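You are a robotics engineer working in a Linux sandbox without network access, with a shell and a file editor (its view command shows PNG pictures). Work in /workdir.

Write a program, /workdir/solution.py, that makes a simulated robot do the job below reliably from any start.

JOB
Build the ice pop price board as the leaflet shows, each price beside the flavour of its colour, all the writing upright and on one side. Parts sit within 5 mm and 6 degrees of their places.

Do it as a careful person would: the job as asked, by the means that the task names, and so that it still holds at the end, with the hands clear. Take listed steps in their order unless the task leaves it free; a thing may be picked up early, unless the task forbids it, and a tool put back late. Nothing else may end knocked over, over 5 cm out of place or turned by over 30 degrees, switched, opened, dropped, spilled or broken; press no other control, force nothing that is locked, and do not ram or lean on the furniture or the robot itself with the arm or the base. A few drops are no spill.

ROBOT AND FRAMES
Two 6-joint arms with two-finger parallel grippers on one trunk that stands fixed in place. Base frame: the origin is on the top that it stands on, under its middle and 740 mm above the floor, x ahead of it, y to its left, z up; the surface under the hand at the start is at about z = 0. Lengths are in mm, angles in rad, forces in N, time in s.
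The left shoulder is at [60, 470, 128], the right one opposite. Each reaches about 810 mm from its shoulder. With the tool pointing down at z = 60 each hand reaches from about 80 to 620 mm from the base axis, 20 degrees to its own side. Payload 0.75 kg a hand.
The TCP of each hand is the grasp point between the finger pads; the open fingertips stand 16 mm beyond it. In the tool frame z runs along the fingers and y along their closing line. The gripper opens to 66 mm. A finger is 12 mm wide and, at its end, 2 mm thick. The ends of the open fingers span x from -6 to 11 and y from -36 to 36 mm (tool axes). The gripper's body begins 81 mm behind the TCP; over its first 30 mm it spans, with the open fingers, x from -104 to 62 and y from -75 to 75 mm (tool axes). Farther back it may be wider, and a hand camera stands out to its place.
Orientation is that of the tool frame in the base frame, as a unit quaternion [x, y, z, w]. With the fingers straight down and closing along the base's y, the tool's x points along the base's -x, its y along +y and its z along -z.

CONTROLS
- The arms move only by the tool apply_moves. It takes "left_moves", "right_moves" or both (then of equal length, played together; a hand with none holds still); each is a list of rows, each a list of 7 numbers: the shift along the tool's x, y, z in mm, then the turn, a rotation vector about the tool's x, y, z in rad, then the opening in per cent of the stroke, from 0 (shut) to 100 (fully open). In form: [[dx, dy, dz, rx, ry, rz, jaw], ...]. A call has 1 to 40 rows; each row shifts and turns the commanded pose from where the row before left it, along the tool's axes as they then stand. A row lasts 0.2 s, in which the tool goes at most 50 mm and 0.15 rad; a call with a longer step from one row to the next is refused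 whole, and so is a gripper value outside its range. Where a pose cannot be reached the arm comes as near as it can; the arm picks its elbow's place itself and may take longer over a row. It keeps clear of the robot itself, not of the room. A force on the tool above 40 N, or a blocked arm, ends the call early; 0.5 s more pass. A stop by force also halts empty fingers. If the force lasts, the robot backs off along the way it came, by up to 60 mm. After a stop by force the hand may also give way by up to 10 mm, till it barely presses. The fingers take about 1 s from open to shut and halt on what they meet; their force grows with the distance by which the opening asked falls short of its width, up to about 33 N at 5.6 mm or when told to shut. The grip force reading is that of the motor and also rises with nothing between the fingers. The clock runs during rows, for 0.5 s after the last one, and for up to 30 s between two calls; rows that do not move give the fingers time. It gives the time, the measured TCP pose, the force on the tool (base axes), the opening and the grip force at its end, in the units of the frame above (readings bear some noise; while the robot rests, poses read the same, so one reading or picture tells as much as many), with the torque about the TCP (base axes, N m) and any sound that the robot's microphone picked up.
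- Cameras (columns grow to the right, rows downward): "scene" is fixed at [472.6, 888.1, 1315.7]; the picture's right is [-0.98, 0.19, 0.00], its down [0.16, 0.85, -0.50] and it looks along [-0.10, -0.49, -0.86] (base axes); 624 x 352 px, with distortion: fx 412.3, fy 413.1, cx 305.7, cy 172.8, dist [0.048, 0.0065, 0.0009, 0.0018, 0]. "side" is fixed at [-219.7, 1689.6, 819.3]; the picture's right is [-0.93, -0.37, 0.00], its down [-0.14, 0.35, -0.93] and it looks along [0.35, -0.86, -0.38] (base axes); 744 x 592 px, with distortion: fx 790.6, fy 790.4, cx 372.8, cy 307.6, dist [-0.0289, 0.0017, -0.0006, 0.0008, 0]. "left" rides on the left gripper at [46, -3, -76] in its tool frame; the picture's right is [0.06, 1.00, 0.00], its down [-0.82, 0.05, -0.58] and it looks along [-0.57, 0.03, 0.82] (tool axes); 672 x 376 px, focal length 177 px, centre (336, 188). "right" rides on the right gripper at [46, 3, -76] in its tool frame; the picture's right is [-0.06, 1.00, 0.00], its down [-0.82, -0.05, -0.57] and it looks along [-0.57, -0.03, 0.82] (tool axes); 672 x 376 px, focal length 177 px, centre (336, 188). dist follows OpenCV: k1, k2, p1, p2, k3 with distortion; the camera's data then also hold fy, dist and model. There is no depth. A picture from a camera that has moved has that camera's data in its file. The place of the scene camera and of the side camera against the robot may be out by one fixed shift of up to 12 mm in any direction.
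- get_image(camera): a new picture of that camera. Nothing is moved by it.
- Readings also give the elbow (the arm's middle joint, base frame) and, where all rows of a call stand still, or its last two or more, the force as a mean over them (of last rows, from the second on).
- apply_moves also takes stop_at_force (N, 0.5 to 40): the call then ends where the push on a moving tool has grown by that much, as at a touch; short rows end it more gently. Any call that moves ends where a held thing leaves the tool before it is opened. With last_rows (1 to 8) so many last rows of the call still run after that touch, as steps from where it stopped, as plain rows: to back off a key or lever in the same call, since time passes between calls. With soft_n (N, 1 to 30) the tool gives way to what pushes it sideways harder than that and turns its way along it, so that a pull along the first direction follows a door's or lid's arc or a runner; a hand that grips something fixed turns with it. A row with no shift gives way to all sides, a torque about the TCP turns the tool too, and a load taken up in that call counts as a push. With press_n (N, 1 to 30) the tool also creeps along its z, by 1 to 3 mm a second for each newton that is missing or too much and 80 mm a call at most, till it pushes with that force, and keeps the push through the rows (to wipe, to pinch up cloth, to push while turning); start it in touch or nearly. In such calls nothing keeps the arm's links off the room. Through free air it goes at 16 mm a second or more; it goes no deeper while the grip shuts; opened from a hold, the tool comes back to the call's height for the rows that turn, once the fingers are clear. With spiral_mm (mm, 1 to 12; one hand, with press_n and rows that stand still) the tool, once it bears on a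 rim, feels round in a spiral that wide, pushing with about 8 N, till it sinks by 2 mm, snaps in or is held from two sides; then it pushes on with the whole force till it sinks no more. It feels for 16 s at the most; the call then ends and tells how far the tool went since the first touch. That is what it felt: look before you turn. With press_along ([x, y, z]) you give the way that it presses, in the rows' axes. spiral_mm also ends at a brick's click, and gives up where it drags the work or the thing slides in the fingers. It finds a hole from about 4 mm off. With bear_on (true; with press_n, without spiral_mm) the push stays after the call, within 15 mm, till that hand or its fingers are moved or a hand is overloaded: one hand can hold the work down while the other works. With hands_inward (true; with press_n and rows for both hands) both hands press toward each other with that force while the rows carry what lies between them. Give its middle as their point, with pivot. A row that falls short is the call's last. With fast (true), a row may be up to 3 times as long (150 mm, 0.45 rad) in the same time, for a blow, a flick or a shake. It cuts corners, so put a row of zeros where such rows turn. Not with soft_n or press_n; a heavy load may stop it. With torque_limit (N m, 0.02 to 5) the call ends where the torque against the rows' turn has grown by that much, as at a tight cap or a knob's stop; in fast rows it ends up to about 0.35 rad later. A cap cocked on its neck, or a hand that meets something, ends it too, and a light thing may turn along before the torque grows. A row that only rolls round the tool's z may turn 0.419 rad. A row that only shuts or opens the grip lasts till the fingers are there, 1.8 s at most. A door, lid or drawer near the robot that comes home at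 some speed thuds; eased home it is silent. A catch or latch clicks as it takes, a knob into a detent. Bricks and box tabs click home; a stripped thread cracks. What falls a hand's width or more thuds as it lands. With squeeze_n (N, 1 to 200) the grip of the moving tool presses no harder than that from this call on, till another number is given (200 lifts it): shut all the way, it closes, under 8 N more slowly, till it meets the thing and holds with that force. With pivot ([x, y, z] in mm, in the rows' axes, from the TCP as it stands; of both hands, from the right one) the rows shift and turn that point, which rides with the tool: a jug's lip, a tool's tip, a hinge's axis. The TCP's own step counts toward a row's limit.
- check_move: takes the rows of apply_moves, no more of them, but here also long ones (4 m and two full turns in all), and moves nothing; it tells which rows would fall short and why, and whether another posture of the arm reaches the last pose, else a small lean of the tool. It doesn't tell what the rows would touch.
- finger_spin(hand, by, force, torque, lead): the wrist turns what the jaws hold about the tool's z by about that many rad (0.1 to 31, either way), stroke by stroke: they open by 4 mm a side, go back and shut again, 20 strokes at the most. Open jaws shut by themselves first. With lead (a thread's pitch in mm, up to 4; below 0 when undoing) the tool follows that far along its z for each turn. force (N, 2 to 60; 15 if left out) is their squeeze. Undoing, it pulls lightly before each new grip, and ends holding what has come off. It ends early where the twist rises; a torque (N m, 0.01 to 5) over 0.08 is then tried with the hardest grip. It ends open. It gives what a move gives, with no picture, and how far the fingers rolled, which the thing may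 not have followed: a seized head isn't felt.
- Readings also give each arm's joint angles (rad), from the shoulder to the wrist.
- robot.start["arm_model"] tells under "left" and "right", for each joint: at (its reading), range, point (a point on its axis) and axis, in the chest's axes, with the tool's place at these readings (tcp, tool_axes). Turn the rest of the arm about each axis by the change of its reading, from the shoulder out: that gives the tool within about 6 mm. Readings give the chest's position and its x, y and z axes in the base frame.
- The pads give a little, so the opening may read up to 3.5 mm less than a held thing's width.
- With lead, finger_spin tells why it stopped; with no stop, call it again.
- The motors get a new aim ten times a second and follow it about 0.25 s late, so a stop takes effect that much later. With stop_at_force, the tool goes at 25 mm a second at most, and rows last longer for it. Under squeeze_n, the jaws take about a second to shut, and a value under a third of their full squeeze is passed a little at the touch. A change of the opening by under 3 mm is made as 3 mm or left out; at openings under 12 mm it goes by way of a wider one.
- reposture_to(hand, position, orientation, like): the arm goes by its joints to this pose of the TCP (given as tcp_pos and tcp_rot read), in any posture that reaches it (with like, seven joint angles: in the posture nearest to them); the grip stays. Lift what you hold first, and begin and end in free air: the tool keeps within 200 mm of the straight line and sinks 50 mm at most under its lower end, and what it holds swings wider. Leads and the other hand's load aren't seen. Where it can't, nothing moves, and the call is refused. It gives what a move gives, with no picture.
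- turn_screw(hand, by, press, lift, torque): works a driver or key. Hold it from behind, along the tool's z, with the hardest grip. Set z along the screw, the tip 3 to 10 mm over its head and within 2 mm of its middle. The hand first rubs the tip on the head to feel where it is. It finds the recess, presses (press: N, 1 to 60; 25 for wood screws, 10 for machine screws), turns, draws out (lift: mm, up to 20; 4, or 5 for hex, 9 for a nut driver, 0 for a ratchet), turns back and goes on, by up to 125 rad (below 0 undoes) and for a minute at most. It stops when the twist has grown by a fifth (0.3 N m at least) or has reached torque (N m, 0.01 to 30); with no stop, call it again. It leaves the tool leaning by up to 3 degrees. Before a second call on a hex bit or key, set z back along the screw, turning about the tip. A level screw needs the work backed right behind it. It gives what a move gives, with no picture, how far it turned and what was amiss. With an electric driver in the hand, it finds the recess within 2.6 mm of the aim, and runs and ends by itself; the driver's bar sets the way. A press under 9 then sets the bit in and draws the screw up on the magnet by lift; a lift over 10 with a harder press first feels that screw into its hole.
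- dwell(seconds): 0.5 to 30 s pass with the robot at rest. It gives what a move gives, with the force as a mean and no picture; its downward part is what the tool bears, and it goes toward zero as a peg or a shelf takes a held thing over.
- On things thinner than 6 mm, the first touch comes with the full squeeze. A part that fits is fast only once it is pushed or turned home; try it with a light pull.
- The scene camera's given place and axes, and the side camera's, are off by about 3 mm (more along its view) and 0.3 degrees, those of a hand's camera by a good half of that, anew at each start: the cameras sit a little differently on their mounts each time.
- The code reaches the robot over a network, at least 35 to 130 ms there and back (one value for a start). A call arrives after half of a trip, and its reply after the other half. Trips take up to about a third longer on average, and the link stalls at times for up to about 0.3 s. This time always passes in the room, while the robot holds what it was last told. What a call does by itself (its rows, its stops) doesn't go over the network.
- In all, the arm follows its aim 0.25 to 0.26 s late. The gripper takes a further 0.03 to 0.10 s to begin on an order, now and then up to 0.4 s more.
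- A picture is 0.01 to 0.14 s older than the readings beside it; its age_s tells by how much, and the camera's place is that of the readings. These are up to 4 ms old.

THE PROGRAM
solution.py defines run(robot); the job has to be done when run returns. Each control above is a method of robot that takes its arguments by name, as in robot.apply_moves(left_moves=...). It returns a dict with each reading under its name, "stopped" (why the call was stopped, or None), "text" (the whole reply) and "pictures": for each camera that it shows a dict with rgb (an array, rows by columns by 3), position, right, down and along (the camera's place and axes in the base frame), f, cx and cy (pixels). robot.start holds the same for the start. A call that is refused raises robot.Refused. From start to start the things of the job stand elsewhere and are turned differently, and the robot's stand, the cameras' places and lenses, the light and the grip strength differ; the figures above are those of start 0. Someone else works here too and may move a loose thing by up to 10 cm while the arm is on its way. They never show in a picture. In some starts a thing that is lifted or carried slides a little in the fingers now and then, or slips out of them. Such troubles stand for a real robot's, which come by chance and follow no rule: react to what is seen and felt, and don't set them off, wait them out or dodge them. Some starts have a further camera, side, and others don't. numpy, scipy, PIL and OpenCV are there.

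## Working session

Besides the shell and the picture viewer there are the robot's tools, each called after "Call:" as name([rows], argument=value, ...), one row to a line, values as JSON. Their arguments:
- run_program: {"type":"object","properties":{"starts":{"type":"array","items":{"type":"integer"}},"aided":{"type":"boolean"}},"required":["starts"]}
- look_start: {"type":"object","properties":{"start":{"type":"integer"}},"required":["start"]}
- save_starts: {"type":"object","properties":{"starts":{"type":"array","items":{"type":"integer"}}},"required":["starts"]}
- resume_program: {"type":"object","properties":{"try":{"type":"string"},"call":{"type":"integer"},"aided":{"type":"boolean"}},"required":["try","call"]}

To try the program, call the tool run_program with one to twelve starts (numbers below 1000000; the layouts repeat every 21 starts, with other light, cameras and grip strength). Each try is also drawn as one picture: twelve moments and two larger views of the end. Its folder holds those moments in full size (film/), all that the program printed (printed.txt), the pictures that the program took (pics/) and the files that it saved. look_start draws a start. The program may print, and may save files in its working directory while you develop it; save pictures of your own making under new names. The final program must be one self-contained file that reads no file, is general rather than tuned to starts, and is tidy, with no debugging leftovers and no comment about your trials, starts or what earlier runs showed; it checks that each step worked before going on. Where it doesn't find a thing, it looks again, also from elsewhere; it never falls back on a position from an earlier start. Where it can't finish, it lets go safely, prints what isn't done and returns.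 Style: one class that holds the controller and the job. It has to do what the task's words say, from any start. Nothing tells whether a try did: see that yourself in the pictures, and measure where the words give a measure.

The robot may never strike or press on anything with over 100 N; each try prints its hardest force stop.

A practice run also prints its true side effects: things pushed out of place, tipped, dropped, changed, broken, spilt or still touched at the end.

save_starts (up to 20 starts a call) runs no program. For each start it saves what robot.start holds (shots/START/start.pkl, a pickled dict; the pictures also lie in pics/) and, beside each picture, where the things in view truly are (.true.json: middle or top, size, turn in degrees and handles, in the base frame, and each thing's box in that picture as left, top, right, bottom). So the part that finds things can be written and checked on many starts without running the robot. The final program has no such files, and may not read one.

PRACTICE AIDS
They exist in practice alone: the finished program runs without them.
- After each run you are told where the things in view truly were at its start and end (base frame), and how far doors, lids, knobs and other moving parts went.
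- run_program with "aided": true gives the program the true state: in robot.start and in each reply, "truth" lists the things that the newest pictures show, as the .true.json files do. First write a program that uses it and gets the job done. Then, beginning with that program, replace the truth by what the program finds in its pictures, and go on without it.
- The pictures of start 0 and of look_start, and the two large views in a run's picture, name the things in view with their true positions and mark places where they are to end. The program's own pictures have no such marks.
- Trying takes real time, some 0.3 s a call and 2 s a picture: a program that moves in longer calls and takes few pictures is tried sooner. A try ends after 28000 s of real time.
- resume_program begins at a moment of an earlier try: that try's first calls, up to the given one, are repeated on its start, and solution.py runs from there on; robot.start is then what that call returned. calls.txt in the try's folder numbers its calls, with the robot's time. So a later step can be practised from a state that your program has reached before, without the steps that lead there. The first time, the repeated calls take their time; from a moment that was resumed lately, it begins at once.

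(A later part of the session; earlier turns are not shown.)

```bash
cd /workdir && sed -n 68,113p src/2_parts.py; sed -n 1,45p src/3_pictures.py; cat src/4_motion.py
```

```text
    so that the closing fingers tip the part."""
    options = list(grasps(kind)) if cramped else []
    for family, (side, shifts, heights, tilts, width) in enumerate((CRAMPED_GRIPS if cramped else GRIPS).get(kind, ())):
        leans = (0, -16, 16, -30, 30, -45, 45) if family == 0 and kind != "post" else (0,)
        for shift, height, tilt, lean, roll, wide in product(shifts, heights, tilts, leans, (0, np.pi), (True, False)):
            turn = frame(turn=np.radians(tilt) * Y) @ DOWN @ frame(turn=roll * Z)
            opening = width + ((52 if wide else 24) if lean else (16 if wide else 9))
            cost = (tilt / 28) ** 2 + abs(shift) / 30 + heights.index(height) + abs(lean) / 4 + (not wide) / 10 + 4 * cramped
            options.append((side @ frame((shift, 0, height)) @ turn, side @ frame((shift, 0, height), np.radians(lean) * X) @ turn,
                            lean, width, min(STROKE, opening), cost))
    return np.array(options, GRASP).view(np.recarray)


def priced(options, costs):
    """Those of the grasps that have a finite cost, with that cost, the cheapest first."""
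    options = options.copy()
    options.cost = costs
    return options[np.argsort(costs)[:np.isfinite(costs).sum()]]


def takeovers(kind):
    """The plain grasps in which a part can be taken anew and then stood up."""
    options = grasps(kind)
    return options[(options.lean == 0) & (options.opening > options.width + 10) & from_above(options)]


def cheapest(plans):
    return min(plans, key=lambda plan: plan[0])


def from_above(options):
    """Which of the grasps leave a part's underside free and hold it from its upper half."""
    return (abs(options.tool[:, 2, 1]) < 0.5) & (options.tool[:, 2, 2] < 0.2)


def has_fallen(thing):
    """Whether a thing that is sought may lie in any way."""
    return thing.last_pose is not None and thing.kind in GRIPS


def marks(kind):
    """The corners of the box round a thing."""
    low, high = SHAPES[kind].min((0, 1)), SHAPES[kind].max((0, 1))
    return solid(*zip(low + 1, high - 1))


# ---------------------------------------------------------------- pictures

PROFILE_STEP = 0.5
# Ranges of hue (degrees), saturation and value, in a picture in which the table is grey of value 1.
COLOURS = {"green": ((80, 135), (0.3, 1), (0.12, 9)), "yellow": ((33.5, 65), (0.55, 1), (0.15, 9)),
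           "pink": ((-75, 0), (0.42, 1), (0.15, 9)), "blue": ((205, 250), (0.48, 1), (0.1, 9)),
           "white": ((190, 265), (0.07, 0.36), (0.55, 9)), "brown": ((-40, 22), (0.16, 0.8), (0.1, 0.8)),
           "dark wood": ((-45, 28), (0.14, 0.8), (0.1, 0.85)), "light wood": ((15, 34), (0.34, 1), (0.08, 1.2)),
           "table": ((-90, 270), (0, 0.07), (0.7, 1.3)), "black": ((-90, 270), (0, 0.4), (0, 0.36)),
           "deep shade": ((-90, 270), (0, 1), (0, 0.16))}


def colour_bits(rgb, table):
    """For each pixel, one bit for each of the colours that it may have."""
    hsv = cv2.cvtColor((cv2.GaussianBlur(rgb.astype(np.float32), (3, 3), 0.5) / table).astype(np.float32), cv2.COLOR_RGB2HSV)
    hsv[..., 0] = (hsv[..., 0] + 90) % 360 - 90
    return sum((cv2.inRange(hsv, *np.array(ranges, float).T.copy()) & 1).astype(np.uint16) << bit
               for bit, ranges in enumerate(COLOURS.values()))


def shows(view, *colours):
    """For each pixel 1 if it has any of these colours, else 0."""
    return (view.colours & sum(1 << list(COLOURS).index(colour) for colour in set(colours)) > 0).astype(np.float32)


def table_colour(rgb, tint=None):
    """The colour of the table top: that of most of the upper picture, or that of the pixels of the known tint."""
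    pixels = rgb[:140:2, ::2].reshape(-1, 3) + 1.0
    if tint is None:
        pixels = pixels[(pixels[:, 1] > 110) & (pixels[:, 2] < pixels[:, 0]) & (pixels[:, 2] > 0.55 * pixels[:, 0])]
        return np.median(pixels, 0)
    alike = (abs(pixels / pixels[:, 1:2] - tint).max(1) < 0.05) & (pixels[:, 1] > 100)
    return tint * (np.percentile(pixels[alike, 1], 60) if alike.mean() > 0.04 else 190)


def to_pixels(view, points):
    return points[..., :2] / np.maximum(points[..., 2:], 1e-3) * view.focal + view.centre


def to_rays(view, pixels):
    return np.concatenate([(pixels - view.centre) / view.focal, np.ones(pixels.shape[:-1] + (1,))], -1)


def in_picture(view, points, border=4):
    pixels, size = to_pixels(view, points), np.array(view.image.shape[1::-1])
# ---------------------------------------------------------------- the job

HOME = (240, 390, 320, -30, 0)
# Poses of the left hand (the right one's are mirrored): x, y, z, then heading and lean in degrees.
SURVEY = ((300, 200, 300, 0, 0), (200, 200, 290, 0, 8), (340, 170, 310, 0, -24), (360, 260, 330, -10, -44),
          (300, 170, 300, -80, -20), (280, 190, 300, -90, 0), (280, 340, 310, -90, 0), (330, 420, 320, 0, -15),
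          (270, 400, 290, 0, 8), (330, 400, 310, 60, -20), (190, 270, 290, -125, 0))
UNSURVEYED = np.array([solid((150, 800), 700, (0, 215)), solid((480, 800), 700, (0, 270))])

# What is kept clear of later, for the sake of low things that may have been moved or are no part of the job.
CLUTTER = np.array([solid((-80, 800), 750, (0, 40)), solid((630, 800), 750, (0, 80))])
APPROACH, LIFT, HANDOVER_WAY = 60.0, 100.0, 70.0
NO_PLAN = np.inf, None, None, None


def stand_pose(hand, x, y, z, heading, lean):
    side = 1 if hand == "left" else -1
    return frame((x, side * y, z), side * np.radians(heading) * Z) @ DOWN @ frame(turn=np.radians(lean) * Y)


def read_tool(reply, hand):
    tool = link_poses(hand, np.delete(reply[hand + "_joint angles"], 2) * JOINT_SIGNS[hand])[2]
    tool[:3, 3] = reply[hand + "_tcp_pos"]
    return tool


def read_camera(picture):
    return from_twist(twist(from_axes(picture["right"], picture["down"], picture["along"], picture["position"])))


class PriceBoard:
    """Holds the robot and what is known about the table, and builds the board."""

    def __init__(self, robot):
        self.robot = robot
        self.random = np.random.default_rng(0)
        self.things, self.survey = [], []
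        self.attempt, self.failures = None, []
        self.clutter = UNSURVEYED
        self.covariance = np.diag(np.tile(ARM_SIGMA, 2) ** 2)
        self.arms = {}
        for index, hand in enumerate(HANDS):
            picture = robot.start["pictures"][hand]
            tool = read_tool(robot.start, hand)
            self.arms[hand] = SimpleNamespace(
                q=joint_angles(hand, tool), aim=None, gap=STROKE, opening=STROKE, load=None, grasp=None, tint=None, slop_at=np.zeros(6),
                mount=inv(tool) @ read_camera(picture), lag=np.stack([np.zeros(6), FRICTION_LAG], 1),
                lag_covariance=np.tile(np.diag([0.006, 0.002]) ** 2, (6, 1, 1)),
                errors=np.zeros(len(ARM_SIGMA)), slots=np.arange(len(ARM_SIGMA)) + index * len(ARM_SIGMA))
        self.foot = self.add_thing("foot", "foot", "dark wood")
        self.block = self.add_thing("post block", "block", "dark wood")
        self.leaflet = self.add_thing("leaflet", "leaflet", "white")
        self.posts = [self.add_thing(f"post {number}", "post", "light wood") for number in (1, 2, 3)]
        for post, x in zip(self.posts, BLOCK_SOCKETS):
            post.base, post.seat = self.block, frame((x, 0, BLOCK_TOP))
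        self.slats = [self.add_thing(f"{colour} slat", "slat", colour) for colour in ROWS]
        self.tiles = [self.add_thing(f"{colour} tile", "tile", colour) for colour in ROWS]
        self.pieces = [piece for row in zip(self.slats, self.tiles) for piece in row]
        self.headboard = self.add_thing("headboard", "headboard", "blue")

    # ------------------------------------------------------------ where things are

    def tool(self, hand):
        return true_links(hand, self.arms[hand].q, self.arms[hand].errors)[2]

    def pose(self, thing):
        """The thing's pose on the table; that of a held thing is kept in the frame of the tool."""
        return self.tool(thing.holder) @ thing.pose if thing.holder else thing.pose

    def joints(self, hand, tool):
        """Joint readings at which the tool truly has these poses."""
        errors = self.arms[hand].errors
        ideal = inv(base_error(hand, errors)) @ tool @ inv(from_twist(errors[TOOL] + errors[SLOP]))
        return joint_angles(hand, ideal) - errors[OFFSETS]

    def body(self, hand, q, gap=None):
        """The arm's solids at these joint angles: upper arm first, then forearm, then hand."""
        shapes = UPPER_ARM_SHAPE, FOREARM_SHAPE, hand_shape(self.arms[hand].gap if gap is None else gap)
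        links = true_links(hand, q, self.arms[hand].errors)
        return np.concatenate([moved(link, shape) for link, shape in zip(links, shapes)], -3)

    def solids(self, without=()):
        """The solids of all things that are known to stand on the table."""
        shapes = [moved(thing.pose, BULK[thing.kind]) for thing in self.things
                  if thing.pose is not None and not thing.holder and not any(thing is other for other in without)]
        return np.concatenate([ROOM[:0]] + shapes)

    def obstacles(self, without=()):
        return np.concatenate([ROOM, ROBOT_STAND, self.solids(without)])

    def unknown(self):
        """Room that may be taken by things whose place isn't known: each may have fallen and lie nearby, or have
        stayed on its feet."""
        rooms = list(self.clutter)
        for thing in self.things:
            if thing.pose is None and thing.guess is not None:
                rooms += list(moved(thing.guess, BULK[thing.kind]))
            if thing.pose is None and thing.last_pose is not None:
                corners = moved(thing.last_pose, marks(thing.kind))
                low, high = corners.min(0), corners.max(0)
                for margin, top in ((100, 90), (100 if thing.base else 50, FOOT_TOP + PIN_TOP)):
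                    rooms.append(solid(*zip(low[:2] - margin, high[:2] + margin), (0, min(top, high[2] + 15))))
        return np.array(rooms)

    def loaded_body(self, hand, q):
        load, body = self.arms[hand].load, self.body(hand, q)
        if load is None:
            return body
        tool = true_links(hand, q, self.arms[hand].errors)[2]
        return np.concatenate([body, moved(tool @ load.pose, BULK[load.kind])], -3)

    def room(self, hand, q, *obstacles, gap=None):
        """Clearances of the arm (with its load, if no gap is given) at each row of joint angles: first from the robot
        itself, less what the robot keeps by itself, then from each set of obstacles."""
        body = self.loaded_body(hand, q) if gap is None else self.body(hand, q, gap)
        upper = inv(true_links(hand, q, self.arms[hand].errors)[0])[:, None]
        folded = body[:, 4:] @ np.swapaxes(upper[..., :3, :3], -1, -2) + upper[..., None, :3, 3]
        own = np.minimum(separation(body[:, 1:], ROBOT_STAND, 50.0) - 15, separation(folded, UPPER_ARM_SHAPE))
        return np.array([own] + [separation(body[:, 1:], solids) for solids in obstacles])

    def free_hands(self):
        return [hand for hand in HANDS if self.arms[hand].load is None]

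    def other_arm(self, hand):
        return self.loaded_body(OTHER[hand], self.arms[OTHER[hand]].q)

    # ------------------------------------------------------------ moving

    def read(self, reply):
        for hand, arm in self.arms.items():
            q = joint_angles(hand, read_tool(reply, hand))
            arm.lag_covariance[:, 0, 0] += effort(q - arm.q) * 0.0002 ** 2
            arm.q, arm.gap = q, reply[hand + "_finger_gap"]
            self.drift(hand, q)

    def synchronise(self, hand):
        """Makes the commanded pose, from which all rows count, equal to the measured one."""
        arm = self.arms[hand]
        tool = link_poses(hand, arm.q)[2]
        try:
            self.read(self.robot.reposture_to(
                hand=hand, position=tool[:3, 3].tolist(), orientation=Rotation.from_matrix(tool[:3, :3]).as_quat().tolist(),
                like=np.insert(arm.q * JOINT_SIGNS[hand], 2, 0).tolist()))
        except self.robot.Refused:
            pass
        arm.aim = arm.q.copy()

    def play(self, hand, aims):
        """Commands these joint angles in turn, and tells whether the robot let the arm follow them all. Raises
        RuntimeError if the arm is stopped or loses its load."""
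        arm = self.arms[hand]
        for first in range(0, len(aims), 40):
            batch = aims[first:first + 40]
            poses = link_poses(hand, np.vstack([arm.aim, batch]))[2]
            rows = [step + [min(100.0, 100 * arm.opening / STROKE)] for step in twist(inv(poses[:-1]) @ poses[1:]).tolist()]
            reply = self.robot.apply_moves(**{hand + "_moves": rows})
            self.read(reply)
            stopped, short = reply["stopped"] or "", "out of reach" in reply["text"]
            arm.aim = arm.q.copy() if stopped else batch[-1]
            if (stopped or short) and "measured one" not in stopped:
                self.synchronise(hand)
            self.check_loads(stopped)
            if stopped:
                raise RuntimeError(stopped)
            if short:
                return False
        return True

    def follow(self, hand, path, slack=0.002, free=True):
        """Runs along a path of joint angles. A joint lags its aim by its sag plus, against the way that it goes,
        its friction: both are made up for, and learnt anew from each move through free air."""
        arm = self.arms[hand]
        mark, side, aims = arm.q, np.zeros(6), [arm.aim]
        for q in path:
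            moving = abs(q - mark) > slack
            side = np.where(moving, np.sign(q - mark), side)
            mark = np.where(moving, q, mark)
            aim = q + arm.lag[:, 0] + side * arm.lag[:, 1]
            poses = link_poses(hand, np.array([aims[-1], aim]))[2]
            step = twist(inv(poses[0]) @ poses[1])
            count = int(max(norm(step[:3]) / 47, norm(step[3:]) / 0.14)) + 1
            aims += list(np.linspace(aims[-1], aim, count + 1)[1:])
        if not self.play(hand, np.array(aims[1:] + aims[-1:])):
            return False
        for joint in np.nonzero(side * free)[0]:
            covariance, weights = arm.lag_covariance[joint], np.array([1, side[joint]])
            covariance[0, 0] += 0.001 ** 2
            gain = covariance @ weights / (weights @ covariance @ weights + 0.002 ** 2)
            arm.lag[joint] += gain * np.clip(arm.aim[joint] - arm.q[joint] - weights @ arm.lag[joint], -0.02, 0.02)
            covariance -= np.outer(gain, weights @ covariance)
        return True

    def miss(self, hand, tool):
        """About how far the fingers are from where they would be at this pose of the tool."""
        way = twist(inv(tool) @ self.tool(hand))
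        return max(norm(way[:3]), 90 * norm(way[3:]))

    def settle(self, hand, tool, tolerance, tries, free=True):
        """Corrects the pose until the tool is this near to the given one, and tells how far off it stays."""
        for _ in range(tries):
            if self.miss(hand, tool) > tolerance:
                self.follow(hand, [self.joints(hand, tool)], slack=0.001, free=free)
        return self.miss(hand, tool)

    def glide(self, hand, tools, step=14.0, free=True):
        """Moves the tool along a straight line to this pose, or through these poses with a halt at each."""
        poses = [self.tool(hand)]
        for tool in np.reshape(tools, (-1, 4, 4)):
            way = twist(inv(poses[-1]) @ tool)
            count = int(max(norm(way[:3]), 250 * norm(way[3:])) / step) + 1
            poses += list(poses[-1] @ from_twist(np.outer(np.arange(1, count + 1) / count, way))) + [tool]
        return self.follow(hand, self.joints(hand, np.array(poses[1:-1])), free=free)

    def set_opening(self, hand, opening):
        arm = self.arms[hand]
        if arm.opening != opening:
            arm.opening = opening
            self.play(hand, np.array([arm.aim] * 2))

    def route(self, hand, goal):
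        """Corners of a path through free room to these joint angles, or None."""
        start = self.arms[hand].q
        ends = np.array([start, goal])
        unknown = self.unknown()
        unknown = unknown[self.room(hand, goal[None], *unknown[:, None])[1:, 0] > 0]
        obstacles, margins = (self.obstacles(), self.other_arm(hand), unknown), np.array([[22], [22], [34], [22]])
        end_room = self.room(hand, ends, *obstacles)[:, None]
        if end_room[..., 1].min() < 0 or spare(goal) < -0.03:
            return None

        def free(a, b):
            q = np.linspace(a, b, int(effort(b - a) / 25) + 2)
            needed = np.minimum(margins, (end_room - 1 + 0.1 * effort(q[:, None] - ends)).min(2))
            return all((self.room(hand, q[i::3], *obstacles) >= needed[:, i::3]).all() for i in range(min(3, len(q))))

        # Two trees of free ways grow from the ends until they meet; each entry is the way to its last corner.
        trees, way = ([[start]], [[goal]]), [start, goal] if free(start, goal) else None
        for turn in range(0 if way else 1200):
            own, other = trees[turn % 2], trees[1 - turn % 2]
            aim = ends[turn % 2] + self.random.random() ** 2 * (ends[1 - turn % 2] - ends[turn % 2])
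            aim += (self.random.normal(size=6) * (.3, .3, .3, .3, .3, .4) - (0, .5, 0, 0, 0, 0)) * min(0.6 + turn / 100, 2)
            aim = aim.clip(JOINT_LOW, JOINT_HIGH)
            branch = min(own, key=lambda branch: effort(branch[-1] - aim))
            corner = branch[-1] + (aim - branch[-1]) * min(1, self.random.uniform(40, 400) / effort(aim - branch[-1]))
            if free(branch[-1], corner):
                own.append(branch + [corner])
                nearest = min(other, key=lambda branch: effort(branch[-1] - corner))
                if free(corner, nearest[-1]):
                    way = (own[-1] + nearest[::-1])[::1 - 2 * (turn % 2)]
                    break
        if way is None:
            return None
        for _ in range(12 if len(way) > 2 else 0):
            first, last = sorted(self.random.choice(len(way) - 1, 2, replace=False))
            cut = [way[index] + self.random.random() * (way[index + 1] - way[index]) for index in (first, last)]
            if free(*cut):
                way = way[:first + 1] + cut + way[last + 1:]
        corners, index = [], 0
        while index < len(way) - 1:
            index = next(later for later in range(len(way) - 1, index, -1) if later == index + 1 or free(way[index], way[later]))
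            corners.append(way[index])
        return corners

    def run_route(self, hand, corners):
        path = [self.arms[hand].q]
        for corner in corners:
            start, step = path[-1], corner - path[-1]
            poses = link_poses(hand, np.linspace(start, corner, 9))[2]
            ways = twist(inv(poses[:-1]) @ poses[1:])
            count = int(8 * max(norm(ways[:, :3], axis=1).max() / 42, norm(ways[:, 3:], axis=1).max() / 0.13)) + 2
            speeds = np.minimum(np.minimum(np.arange(count), np.arange(count)[::-1]) + 1, 2)
            path += list(start + np.outer(np.cumsum(speeds) / speeds.sum(), step))
        return self.follow(hand, path[1:])

    def go(self, hand, q):
        """Takes the arm to these joint angles round all obstacles, if there is a way."""
        for _ in range(2):
            corners = self.route(hand, q)
            if corners is None or self.run_route(hand, corners):
                return corners is not None
        return False

    def travel(self, hand, tool, keep_off=ROOM[:0]):
        """Takes the tool to this pose. The other arm makes way if it has to, or if it is near the given solids."""
        crowded = len(keep_off) and separation(keep_off[None], self.other_arm(hand))[0] < 34
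        if crowded or not self.go(hand, self.joints(hand, tool)):
            self.park(OTHER[hand])
            if not self.go(hand, self.joints(hand, tool)):
                raise RuntimeError(f"no free way for the {hand} arm")

    def park(self, hand):
        home = self.joints(hand, stand_pose(hand, *HOME))
        if effort(home - self.arms[hand].q) > 30:
            self.go(hand, home)

    def park_all(self):
        for hand in HANDS + HANDS[:1]:
            self.park(hand)
```

Call:
run_program(starts=[59,44,47,51,52,53,55,57])

```text
start 59: the program ran to its end; ended at 922 s after 519 calls; force stops 0; side effects: none; picture: runs/021_start59/film.png
truly, at the start (base frame, mm): price board foot middle [277.0, -117.0, 20.0], turned -84.0 degrees; grooved post middle [422.0, -58.0, 110.0], turned -91.0 degrees; grooved post middle [421.0, -128.0, 110.0], turned -91.0 degrees; grooved post middle [420.0, -198.0, 110.0], turned -91.0 degrees; coconut slat middle [249.0, 217.0, 16.0], turned 91.0 degrees; white price tile middle [100.0, -322.0, 16.0], turned -176.0 degrees; strawberry slat middle [451.0, 84.0, 16.0], turned 107.0 degrees; pink price tile middle [79.0, -93.0, 16.0], turned 48.0 degrees; mango slat middle [2.0, 162.0, 16.0], turned 178.0 degrees; yellow price tile middle [518.0, -242.0, 16.0], turned -176.0 degrees; chocolate slat middle [313.0, 167.0, 16.0], turned -93.0 degrees; brown price tile middle [179.0, -364.0, 16.0], turned -170.0 degrees; lime slat middle [130.0, 57.0, 16.0], turned 86.0 degrees; green price tile middle [490.0, -436.0, 16.0], turned 66.0 degrees; headboard middle [349.0, -493.0, 39.0], turned -75.0 degrees; post block middle [421.0, -128.0, 19.0], turned -91.0 degrees
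truly, at the end (base frame, mm): price board foot middle [277.0, -117.0, 20.0], turned -84.0 degrees; grooved post middle [291.0, -248.0, 113.0], turned -84.0 degrees; grooved post middle [263.0, 14.0, 113.0], turned -83.0 degrees; grooved post middle [282.0, -161.0, 113.0], turned 96.0 degrees; coconut slat middle [273.0, -73.0, 184.0], turned -84.0 degrees; white price tile middle [287.0, -206.0, 184.0], turned -84.0 degrees; strawberry slat middle [273.0, -75.0, 152.0], turned -84.0 degrees; pink price tile middle [287.0, -206.0, 152.0], turned -85.0 degrees; mango slat middle [273.0, -75.0, 120.0], turned -84.0 degrees; yellow price tile middle [287.0, -205.0, 120.0], turned -84.0 degrees; chocolate slat middle [273.0, -73.0, 88.0], turned -84.0 degrees; brown price tile middle [287.0, -205.0, 88.0], turned -84.0 degrees; lime slat middle [272.0, -73.0, 56.0], turned -84.0 degrees; green price tile middle [286.0, -205.0, 56.0], turned -84.0 degrees; headboard middle [278.0, -117.0, 241.0], turned -84.0 degrees; post block middle [421.0, -128.0, 19.0], turned -91.0 degrees
The price board is built.

start 44: the program ran to its end; ended at 874 s after 506 calls; force stops 0; side effects: none; picture: runs/021_start44/film.png
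truly, at the start (base frame, mm): price board foot middle [328.0, 35.0, 20.0], turned -82.0 degrees; grooved post middle [551.0, 51.0, 110.0], turned -119.0 degrees; grooved post middle [517.0, -10.0, 110.0], turned -119.0 degrees; grooved post middle [484.0, -71.0, 110.0], turned -119.0 degrees; coconut slat middle [340.0, 442.0, 16.0], turned -87.0 degrees; white price tile middle [424.0, -238.0, 16.0], turned -118.0 degrees; strawberry slat middle [526.0, 290.0, 16.0], turned -97.0 degrees; pink price tile middle [158.0, -113.0, 16.0], turned 122.0 degrees; mango slat middle [87.0, 165.0, 16.0], turned 87.0 degrees; yellow price tile middle [524.0, -264.0, 16.0], turned -28.0 degrees; chocolate slat middle [447.0, 333.0, 16.0], turned -82.0 degrees; brown price tile middle [57.0, -241.0, 16.0], turned 97.0 degrees; lime slat middle [217.0, 306.0, 16.0], turned -116.0 degrees; green price tile middle [305.0, -215.0, 16.0], turned -162.0 degrees; headboard middle [338.0, -422.0, 39.0], turned -11.0 degrees; post block middle [517.0, -10.0, 19.0], turned -119.0 degrees
truly, at the end (base frame, mm): price board foot middle [328.0, 35.0, 20.0], turned -82.0 degrees; grooved post middle [308.0, 164.0, 113.0], turned -81.0 degrees; grooved post middle [347.0, -95.0, 113.0], turned -82.0 degrees; grooved post middle [335.0, -10.0, 113.0], turned -82.0 degrees; coconut slat middle [322.0, 77.0, 184.0], turned -81.0 degrees; white price tile middle [341.0, -52.0, 184.0], turned -81.0 degrees; strawberry slat middle [321.0, 78.0, 152.0], turned -81.0 degrees; pink price tile middle [341.0, -52.0, 152.0], turned -81.0 degrees; mango slat middle [322.0, 78.0, 120.0], turned -82.0 degrees; yellow price tile middle [341.0, -54.0, 120.0], turned -82.0 degrees; chocolate slat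 middle [322.0, 78.0, 88.0], turned -81.0 degrees; brown price tile middle [342.0, -54.0, 88.0], turned -82.0 degrees; lime slat middle [321.0, 78.0, 56.0], turned -81.0 degrees; green price tile middle [341.0, -53.0, 56.0], turned -82.0 degrees; headboard middle [328.0, 34.0, 241.0], turned -81.0 degrees
the brown tile doesn't show in its place
The price board is built.

start 47: the program ran to its end; ended at 933 s after 501 calls; force stops 0; side effects: none; picture: runs/021_start47/film.png
truly, at the start (base frame, mm): price board foot middle [334.0, -68.0, 20.0], turned -85.0 degrees; grooved post middle [462.0, -70.0, 110.0], turned -90.0 degrees; grooved post middle [463.0, -140.0, 110.0], turned -90.0 degrees; grooved post middle [463.0, -210.0, 110.0], turned -90.0 degrees; coconut slat middle [294.0, 226.0, 16.0], turned -123.0 degrees; white price tile middle [397.0, -430.0, 16.0], turned -93.0 degrees; strawberry slat middle [484.0, 192.0, 16.0], turned -73.0 degrees; pink price tile middle [202.0, -518.0, 16.0], turned 89.0 degrees; mango slat middle [173.0, 291.0, 16.0], turned 89.0 degrees; yellow price tile middle [204.0, -115.0, 16.0], turned 127.0 degrees; chocolate slat middle [395.0, 208.0, 16.0], turned -99.0 degrees; brown price tile middle [113.0, -189.0, 16.0], turned -60.0 degrees; lime slat middle [193.0, 69.0, 16.0], turned -74.0 degrees; green price tile middle [403.0, -305.0, 16.0], turned -55.0 degrees; headboard middle [561.0, -177.0, 39.0], turned -101.0 degrees; post block middle [463.0, -140.0, 19.0], turned -90.0 degrees
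truly, at the end (base frame, mm): price board foot middle [334.0, -68.0, 20.0], turned -85.0 degrees; grooved post middle [323.0, 63.0, 113.0], turned -85.0 degrees; grooved post middle [345.0, -199.0, 113.0], turned -85.0 degrees; grooved post middle [338.0, -113.0, 113.0], turned 95.0 degrees; coconut slat middle [330.0, -25.0, 184.0], turned -85.0 degrees; white price tile middle [341.0, -156.0, 184.0], turned -85.0 degrees; strawberry slat middle [331.0, -26.0, 152.0], turned -85.0 degrees; pink price tile middle [342.0, -155.0, 152.0], turned -84.0 degrees; mango slat middle [331.0, -26.0, 120.0], turned -85.0 degrees; yellow price tile middle [341.0, -155.0, 120.0], turned -85.0 degrees; chocolate slat middle [331.0, -25.0, 88.0], turned -85.0 degrees; brown price tile middle [341.0, -157.0, 88.0], turned -85.0 degrees; lime slat middle [331.0, -25.0, 56.0], turned -85.0 degrees; green price tile middle [342.0, -157.0, 56.0], turned -85.0 degrees; headboard middle [334.0, -69.0, 241.0], turned -85.0 degrees; post block middle [463.0, -140.0, 19.0], turned -90.0 degrees
the right hand doesn't reach the pink tile in this way
the right hand doesn't reach the pink tile in this way
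The price board is built.

start 51: the program ran to its end; ended at 978 s after 526 calls; force stops 0; side effects: none; picture: runs/021_start51/film.png
truly, at the start (base frame, mm): price board foot middle [286.0, 74.0, 20.0], turned -83.0 degrees; grooved post middle [418.0, 185.0, 110.0], turned -90.0 degrees; grooved post middle [418.0, 115.0, 110.0], turned -90.0 degrees; grooved post middle [418.0, 45.0, 110.0], turned -90.0 degrees; coconut slat middle [318.0, 387.0, 16.0], turned -90.0 degrees; white price tile middle [-1.0, -142.0, 16.0], turned -114.0 degrees; strawberry slat middle [412.0, 318.0, 16.0], turned -92.0 degrees; pink price tile middle [62.0, -288.0, 16.0], turned 58.0 degrees; mango slat middle [183.0, 349.0, 16.0], turned -111.0 degrees; yellow price tile middle [395.0, -140.0, 16.0], turned 160.0 degrees; chocolate slat middle [524.0, -2.0, 16.0], turned -125.0 degrees; brown price tile middle [116.0, -52.0, 16.0], turned 69.0 degrees; lime slat middle [277.0, 378.0, 16.0], turned -95.0 degrees; green price tile middle [150.0, -129.0, 16.0], turned -163.0 degrees; headboard middle [353.0, -286.0, 39.0], turned 19.0 degrees; post block middle [418.0, 115.0, 19.0], turned -90.0 degrees
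truly, at the end (base frame, mm): price board foot middle [286.0, 74.0, 20.0], turned -83.0 degrees; grooved post middle [269.0, 204.0, 113.0], turned 97.0 degrees; grooved post middle [292.0, 30.0, 113.0], turned -83.0 degrees; grooved post middle [302.0, -56.0, 113.0], turned -84.0 degrees; coconut slat middle [281.0, 117.0, 184.0], turned -83.0 degrees; white price tile middle [297.0, -13.0, 184.0], turned -83.0 degrees; strawberry slat middle [281.0, 117.0, 152.0], turned -83.0 degrees; pink price tile middle [297.0, -14.0, 152.0], turned -83.0 degrees; mango slat middle [280.0, 116.0, 120.0], turned -83.0 degrees; yellow price tile middle [296.0, -13.0, 120.0], turned -83.0 degrees; chocolate slat middle [280.0, 116.0, 88.0], turned -83.0 degrees; brown price tile middle [296.0, -14.0, 88.0], turned -83.0 degrees; lime slat middle [281.0, 116.0, 56.0], turned -83.0 degrees; green price tile middle [297.0, -14.0, 56.0], turned -83.0 degrees; headboard middle [286.0, 73.0, 241.0], turned -83.0 degrees; price board leaflet middle [593.0, 481.0, 133.0], turned -88.0 degrees
the pink slat has slipped out of the left hand
The price board is built.

start 52: the program ran to its end; ended at 883 s after 489 calls; force stops 0; side effects: none; picture: runs/021_start52/film.png
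truly, at the start (base frame, mm): price board foot middle [201.0, 6.0, 20.0], turned -106.0 degrees; grooved post middle [406.0, 132.0, 110.0], turned -95.0 degrees; grooved post middle [400.0, 62.0, 110.0], turned -95.0 degrees; grooved post middle [393.0, -7.0, 110.0], turned -95.0 degrees; coconut slat middle [300.0, 389.0, 16.0], turned 93.0 degrees; white price tile middle [-25.0, -164.0, 16.0], turned 118.0 degrees; strawberry slat middle [491.0, 284.0, 16.0], turned 110.0 degrees; pink price tile middle [299.0, -429.0, 16.0], turned -24.0 degrees; mango slat middle [161.0, 313.0, 16.0], turned -176.0 degrees; yellow price tile middle [341.0, -315.0, 16.0], turned 179.0 degrees; chocolate slat middle [377.0, 277.0, 16.0], turned -88.0 degrees; brown price tile middle [149.0, -285.0, 16.0], turned 12.0 degrees; lime slat middle [185.0, 245.0, 16.0], turned -162.0 degrees; green price tile middle [386.0, -139.0, 16.0], turned 179.0 degrees; headboard middle [600.0, -140.0, 39.0], turned 158.0 degrees; post block middle [400.0, 62.0, 19.0], turned -95.0 degrees
truly, at the end (base frame, mm): price board foot middle [201.0, 6.0, 20.0], turned -106.0 degrees; grooved post middle [238.0, 132.0, 113.0], turned 74.0 degrees; grooved post middle [189.0, -37.0, 113.0], turned -107.0 degrees; grooved post middle [165.0, -120.0, 113.0], turned -107.0 degrees; coconut slat middle [214.0, 46.0, 184.0], turned -106.0 degrees; white price tile middle [177.0, -79.0, 184.0], turned -107.0 degrees; strawberry slat middle [214.0, 48.0, 152.0], turned -106.0 degrees; pink price tile middle [177.0, -78.0, 152.0], turned -107.0 degrees; mango slat middle [214.0, 47.0, 120.0], turned -106.0 degrees; yellow price tile middle [177.0, -78.0, 120.0], turned -107.0 degrees; chocolate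 slat middle [214.0, 47.0, 88.0], turned -106.0 degrees; brown price tile middle [176.0, -79.0, 88.0], turned -107.0 degrees; lime slat middle [213.0, 47.0, 56.0], turned -106.0 degrees; green price tile middle [177.0, -79.0, 56.0], turned -106.0 degrees; headboard middle [202.0, 6.0, 241.0], turned -106.0 degrees
The price board is built.

start 53: the program ran to its end; ended at 1024 s after 548 calls; force stops 0; side effects: none; picture: runs/021_start53/film.png
truly, at the start (base frame, mm): price board foot middle [167.0, -151.0, 20.0], turned 8.0 degrees; grooved post middle [428.0, 40.0, 110.0], turned -90.0 degrees; grooved post middle [428.0, -30.0, 110.0], turned -90.0 degrees; grooved post middle [428.0, -100.0, 110.0], turned -90.0 degrees; coconut slat middle [390.0, 342.0, 16.0], turned -107.0 degrees; white price tile middle [252.0, -298.0, 16.0], turned -57.0 degrees; strawberry slat middle [434.0, 212.0, 16.0], turned 172.0 degrees; pink price tile middle [308.0, -410.0, 16.0], turned -46.0 degrees; mango slat middle [93.0, 119.0, 16.0], turned -8.0 degrees; yellow price tile middle [427.0, -261.0, 16.0], turned 161.0 degrees; chocolate slat middle [422.0, 131.0, 16.0], turned -180.0 degrees; brown price tile middle [-10.0, -324.0, 16.0], turned 81.0 degrees; lime slat middle [263.0, 118.0, 16.0], turned -95.0 degrees; green price tile middle [438.0, -191.0, 16.0], turned -164.0 degrees; headboard middle [531.0, -94.0, 39.0], turned 92.0 degrees; post block middle [428.0, -30.0, 19.0], turned -90.0 degrees
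truly, at the end (base frame, mm): price board foot middle [167.0, -151.0, 20.0], turned 8.0 degrees; grooved post middle [297.0, -134.0, 113.0], turned -172.0 degrees; grooved post middle [212.0, -145.0, 113.0], turned -173.0 degrees; grooved post middle [37.0, -168.0, 113.0], turned -172.0 degrees; coconut slat middle [125.0, -156.0, 184.0], turned 7.0 degrees; white price tile middle [256.0, -140.0, 184.0], turned 8.0 degrees; strawberry slat middle [125.0, -156.0, 152.0], turned 8.0 degrees; pink price tile middle [255.0, -139.0, 152.0], turned 7.0 degrees; mango slat middle [125.0, -156.0, 120.0], turned 8.0 degrees; yellow price tile middle [255.0, -139.0, 120.0], turned 7.0 degrees; chocolate slat middle [125.0, -157.0, 88.0], turned 8.0 degrees; brown price tile middle [254.0, -140.0, 88.0], turned 8.0 degrees; lime slat middle [125.0, -157.0, 56.0], turned 8.0 degrees; green price tile middle [254.0, -139.0, 56.0], turned 8.0 degrees; headboard middle [168.0, -151.0, 241.0], turned 8.0 degrees
The price board is built.

start 55: the program ran to its end; ended at 925 s after 523 calls; force stops 0; side effects: none; picture: runs/021_start55/film.png
truly, at the start (base frame, mm): price board foot middle [303.0, -30.0, 20.0], turned -90.0 degrees; grooved post middle [454.0, 44.0, 110.0], turned -96.0 degrees; grooved post middle [447.0, -26.0, 110.0], turned -96.0 degrees; grooved post middle [440.0, -95.0, 110.0], turned -96.0 degrees; coconut slat middle [268.0, 338.0, 16.0], turned -75.0 degrees; white price tile middle [612.0, -272.0, 16.0], turned -116.0 degrees; strawberry slat middle [326.0, 181.0, 16.0], turned -177.0 degrees; pink price tile middle [551.0, -383.0, 16.0], turned -67.0 degrees; mango slat middle [338.0, 341.0, 16.0], turned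 -98.0 degrees; yellow price tile middle [113.0, -108.0, 16.0], turned -32.0 degrees; chocolate slat middle [412.0, 387.0, 16.0], turned -102.0 degrees; brown price tile middle [308.0, -484.0, 16.0], turned 172.0 degrees; lime slat middle [110.0, 134.0, 16.0], turned -112.0 degrees; green price tile middle [258.0, -368.0, 16.0], turned -12.0 degrees; headboard middle [401.0, -300.0, 39.0], turned 91.0 degrees; post block middle [447.0, -26.0, 19.0], turned -96.0 degrees
truly, at the end (base frame, mm): price board foot middle [303.0, -30.0, 20.0], turned -90.0 degrees; grooved post middle [303.0, 101.0, 113.0], turned -90.0 degrees; grooved post middle [303.0, -161.0, 113.0], turned -91.0 degrees; grooved post middle [303.0, -75.0, 113.0], turned -90.0 degrees; coconut slat middle [304.0, 13.0, 184.0], turned -90.0 degrees; white price tile middle [304.0, -119.0, 184.0], turned -90.0 degrees; strawberry slat middle [303.0, 13.0, 152.0], turned -90.0 degrees; pink price tile middle [303.0, -119.0, 152.0], turned -91.0 degrees; mango slat middle [303.0, 12.0, 120.0], turned -90.0 degrees; yellow price tile middle [303.0, -117.0, 120.0], turned -90.0 degrees; chocolate slat middle [303.0, 13.0, 88.0], turned -90.0 degrees; brown price tile middle [303.0, -119.0, 88.0], turned -90.0 degrees; lime slat middle [304.0, 14.0, 56.0], turned -90.0 degrees; green price tile middle [303.0, -119.0, 56.0], turned -90.0 degrees; headboard middle [303.0, -30.0, 241.0], turned -90.0 degrees; price board leaflet middle [593.0, 365.0, 133.0], turned -96.0 degrees
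The price board is built.

start 57: the program ran to its end; ended at 1269 s after 686 calls; force stops 0; side effects: none; picture: runs/021_start57/film.png
truly, at the start (base frame, mm): price board foot middle [333.0, -141.0, 20.0], turned 101.0 degrees; grooved post middle [513.0, 32.0, 110.0], turned -93.0 degrees; grooved post middle [510.0, -38.0, 110.0], turned -93.0 degrees; grooved post middle [507.0, -108.0, 110.0], turned -93.0 degrees; coconut slat middle [360.0, 240.0, 16.0], turned -90.0 degrees; white price tile middle [101.0, -279.0, 16.0], turned -27.0 degrees; strawberry slat middle [488.0, 236.0, 16.0], turned 129.0 degrees; pink price tile middle [174.0, 11.0, 16.0], turned -112.0 degrees; mango slat middle [308.0, 153.0, 16.0], turned -83.0 degrees; yellow price tile middle [100.0, -157.0, 16.0], turned 93.0 degrees; chocolate slat middle [433.0, 117.0, 16.0], turned 1.0 degrees; brown price tile middle [481.0, -206.0, 16.0], turned -5.0 degrees; lime slat middle [210.0, 345.0, 16.0], turned 175.0 degrees; green price tile middle [410.0, -535.0, 16.0], turned -47.0 degrees; headboard middle [497.0, -421.0, 39.0], turned 169.0 degrees; post block middle [510.0, -38.0, 19.0], turned -93.0 degrees
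truly, at the end (base frame, mm): price board foot middle [333.0, -141.0, 20.0], turned 101.0 degrees; grooved post middle [309.0, -12.0, 113.0], turned -79.0 degrees; grooved post middle [325.0, -97.0, 113.0], turned -79.0 degrees; grooved post middle [357.0, -270.0, 113.0], turned -79.0 degrees; coconut slat middle [341.0, -185.0, 184.0], turned 101.0 degrees; white price tile middle [317.0, -55.0, 184.0], turned 101.0 degrees; strawberry slat middle [342.0, -185.0, 152.0], turned 101.0 degrees; pink price tile middle [317.0, -55.0, 152.0], turned 101.0 degrees; mango slat middle [342.0, -185.0, 120.0], turned 101.0 degrees; yellow price tile middle [317.0, -55.0, 120.0], turned 101.0 degrees; chocolate slat middle [341.0, -185.0, 88.0], turned 100.0 degrees; brown price tile middle [317.0, -55.0, 88.0], turned 101.0 degrees; lime slat middle [341.0, -184.0, 56.0], turned 100.0 degrees; green price tile middle [317.0, -54.0, 56.0], turned 101.0 degrees; headboard middle [333.0, -141.0, 241.0], turned 101.0 degrees
the brown tile doesn't show in its place
the yellow tile doesn't show in its place
the yellow tile doesn't show in its place
the pink slat has slipped out of the left hand
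Not in place: pink slat
```

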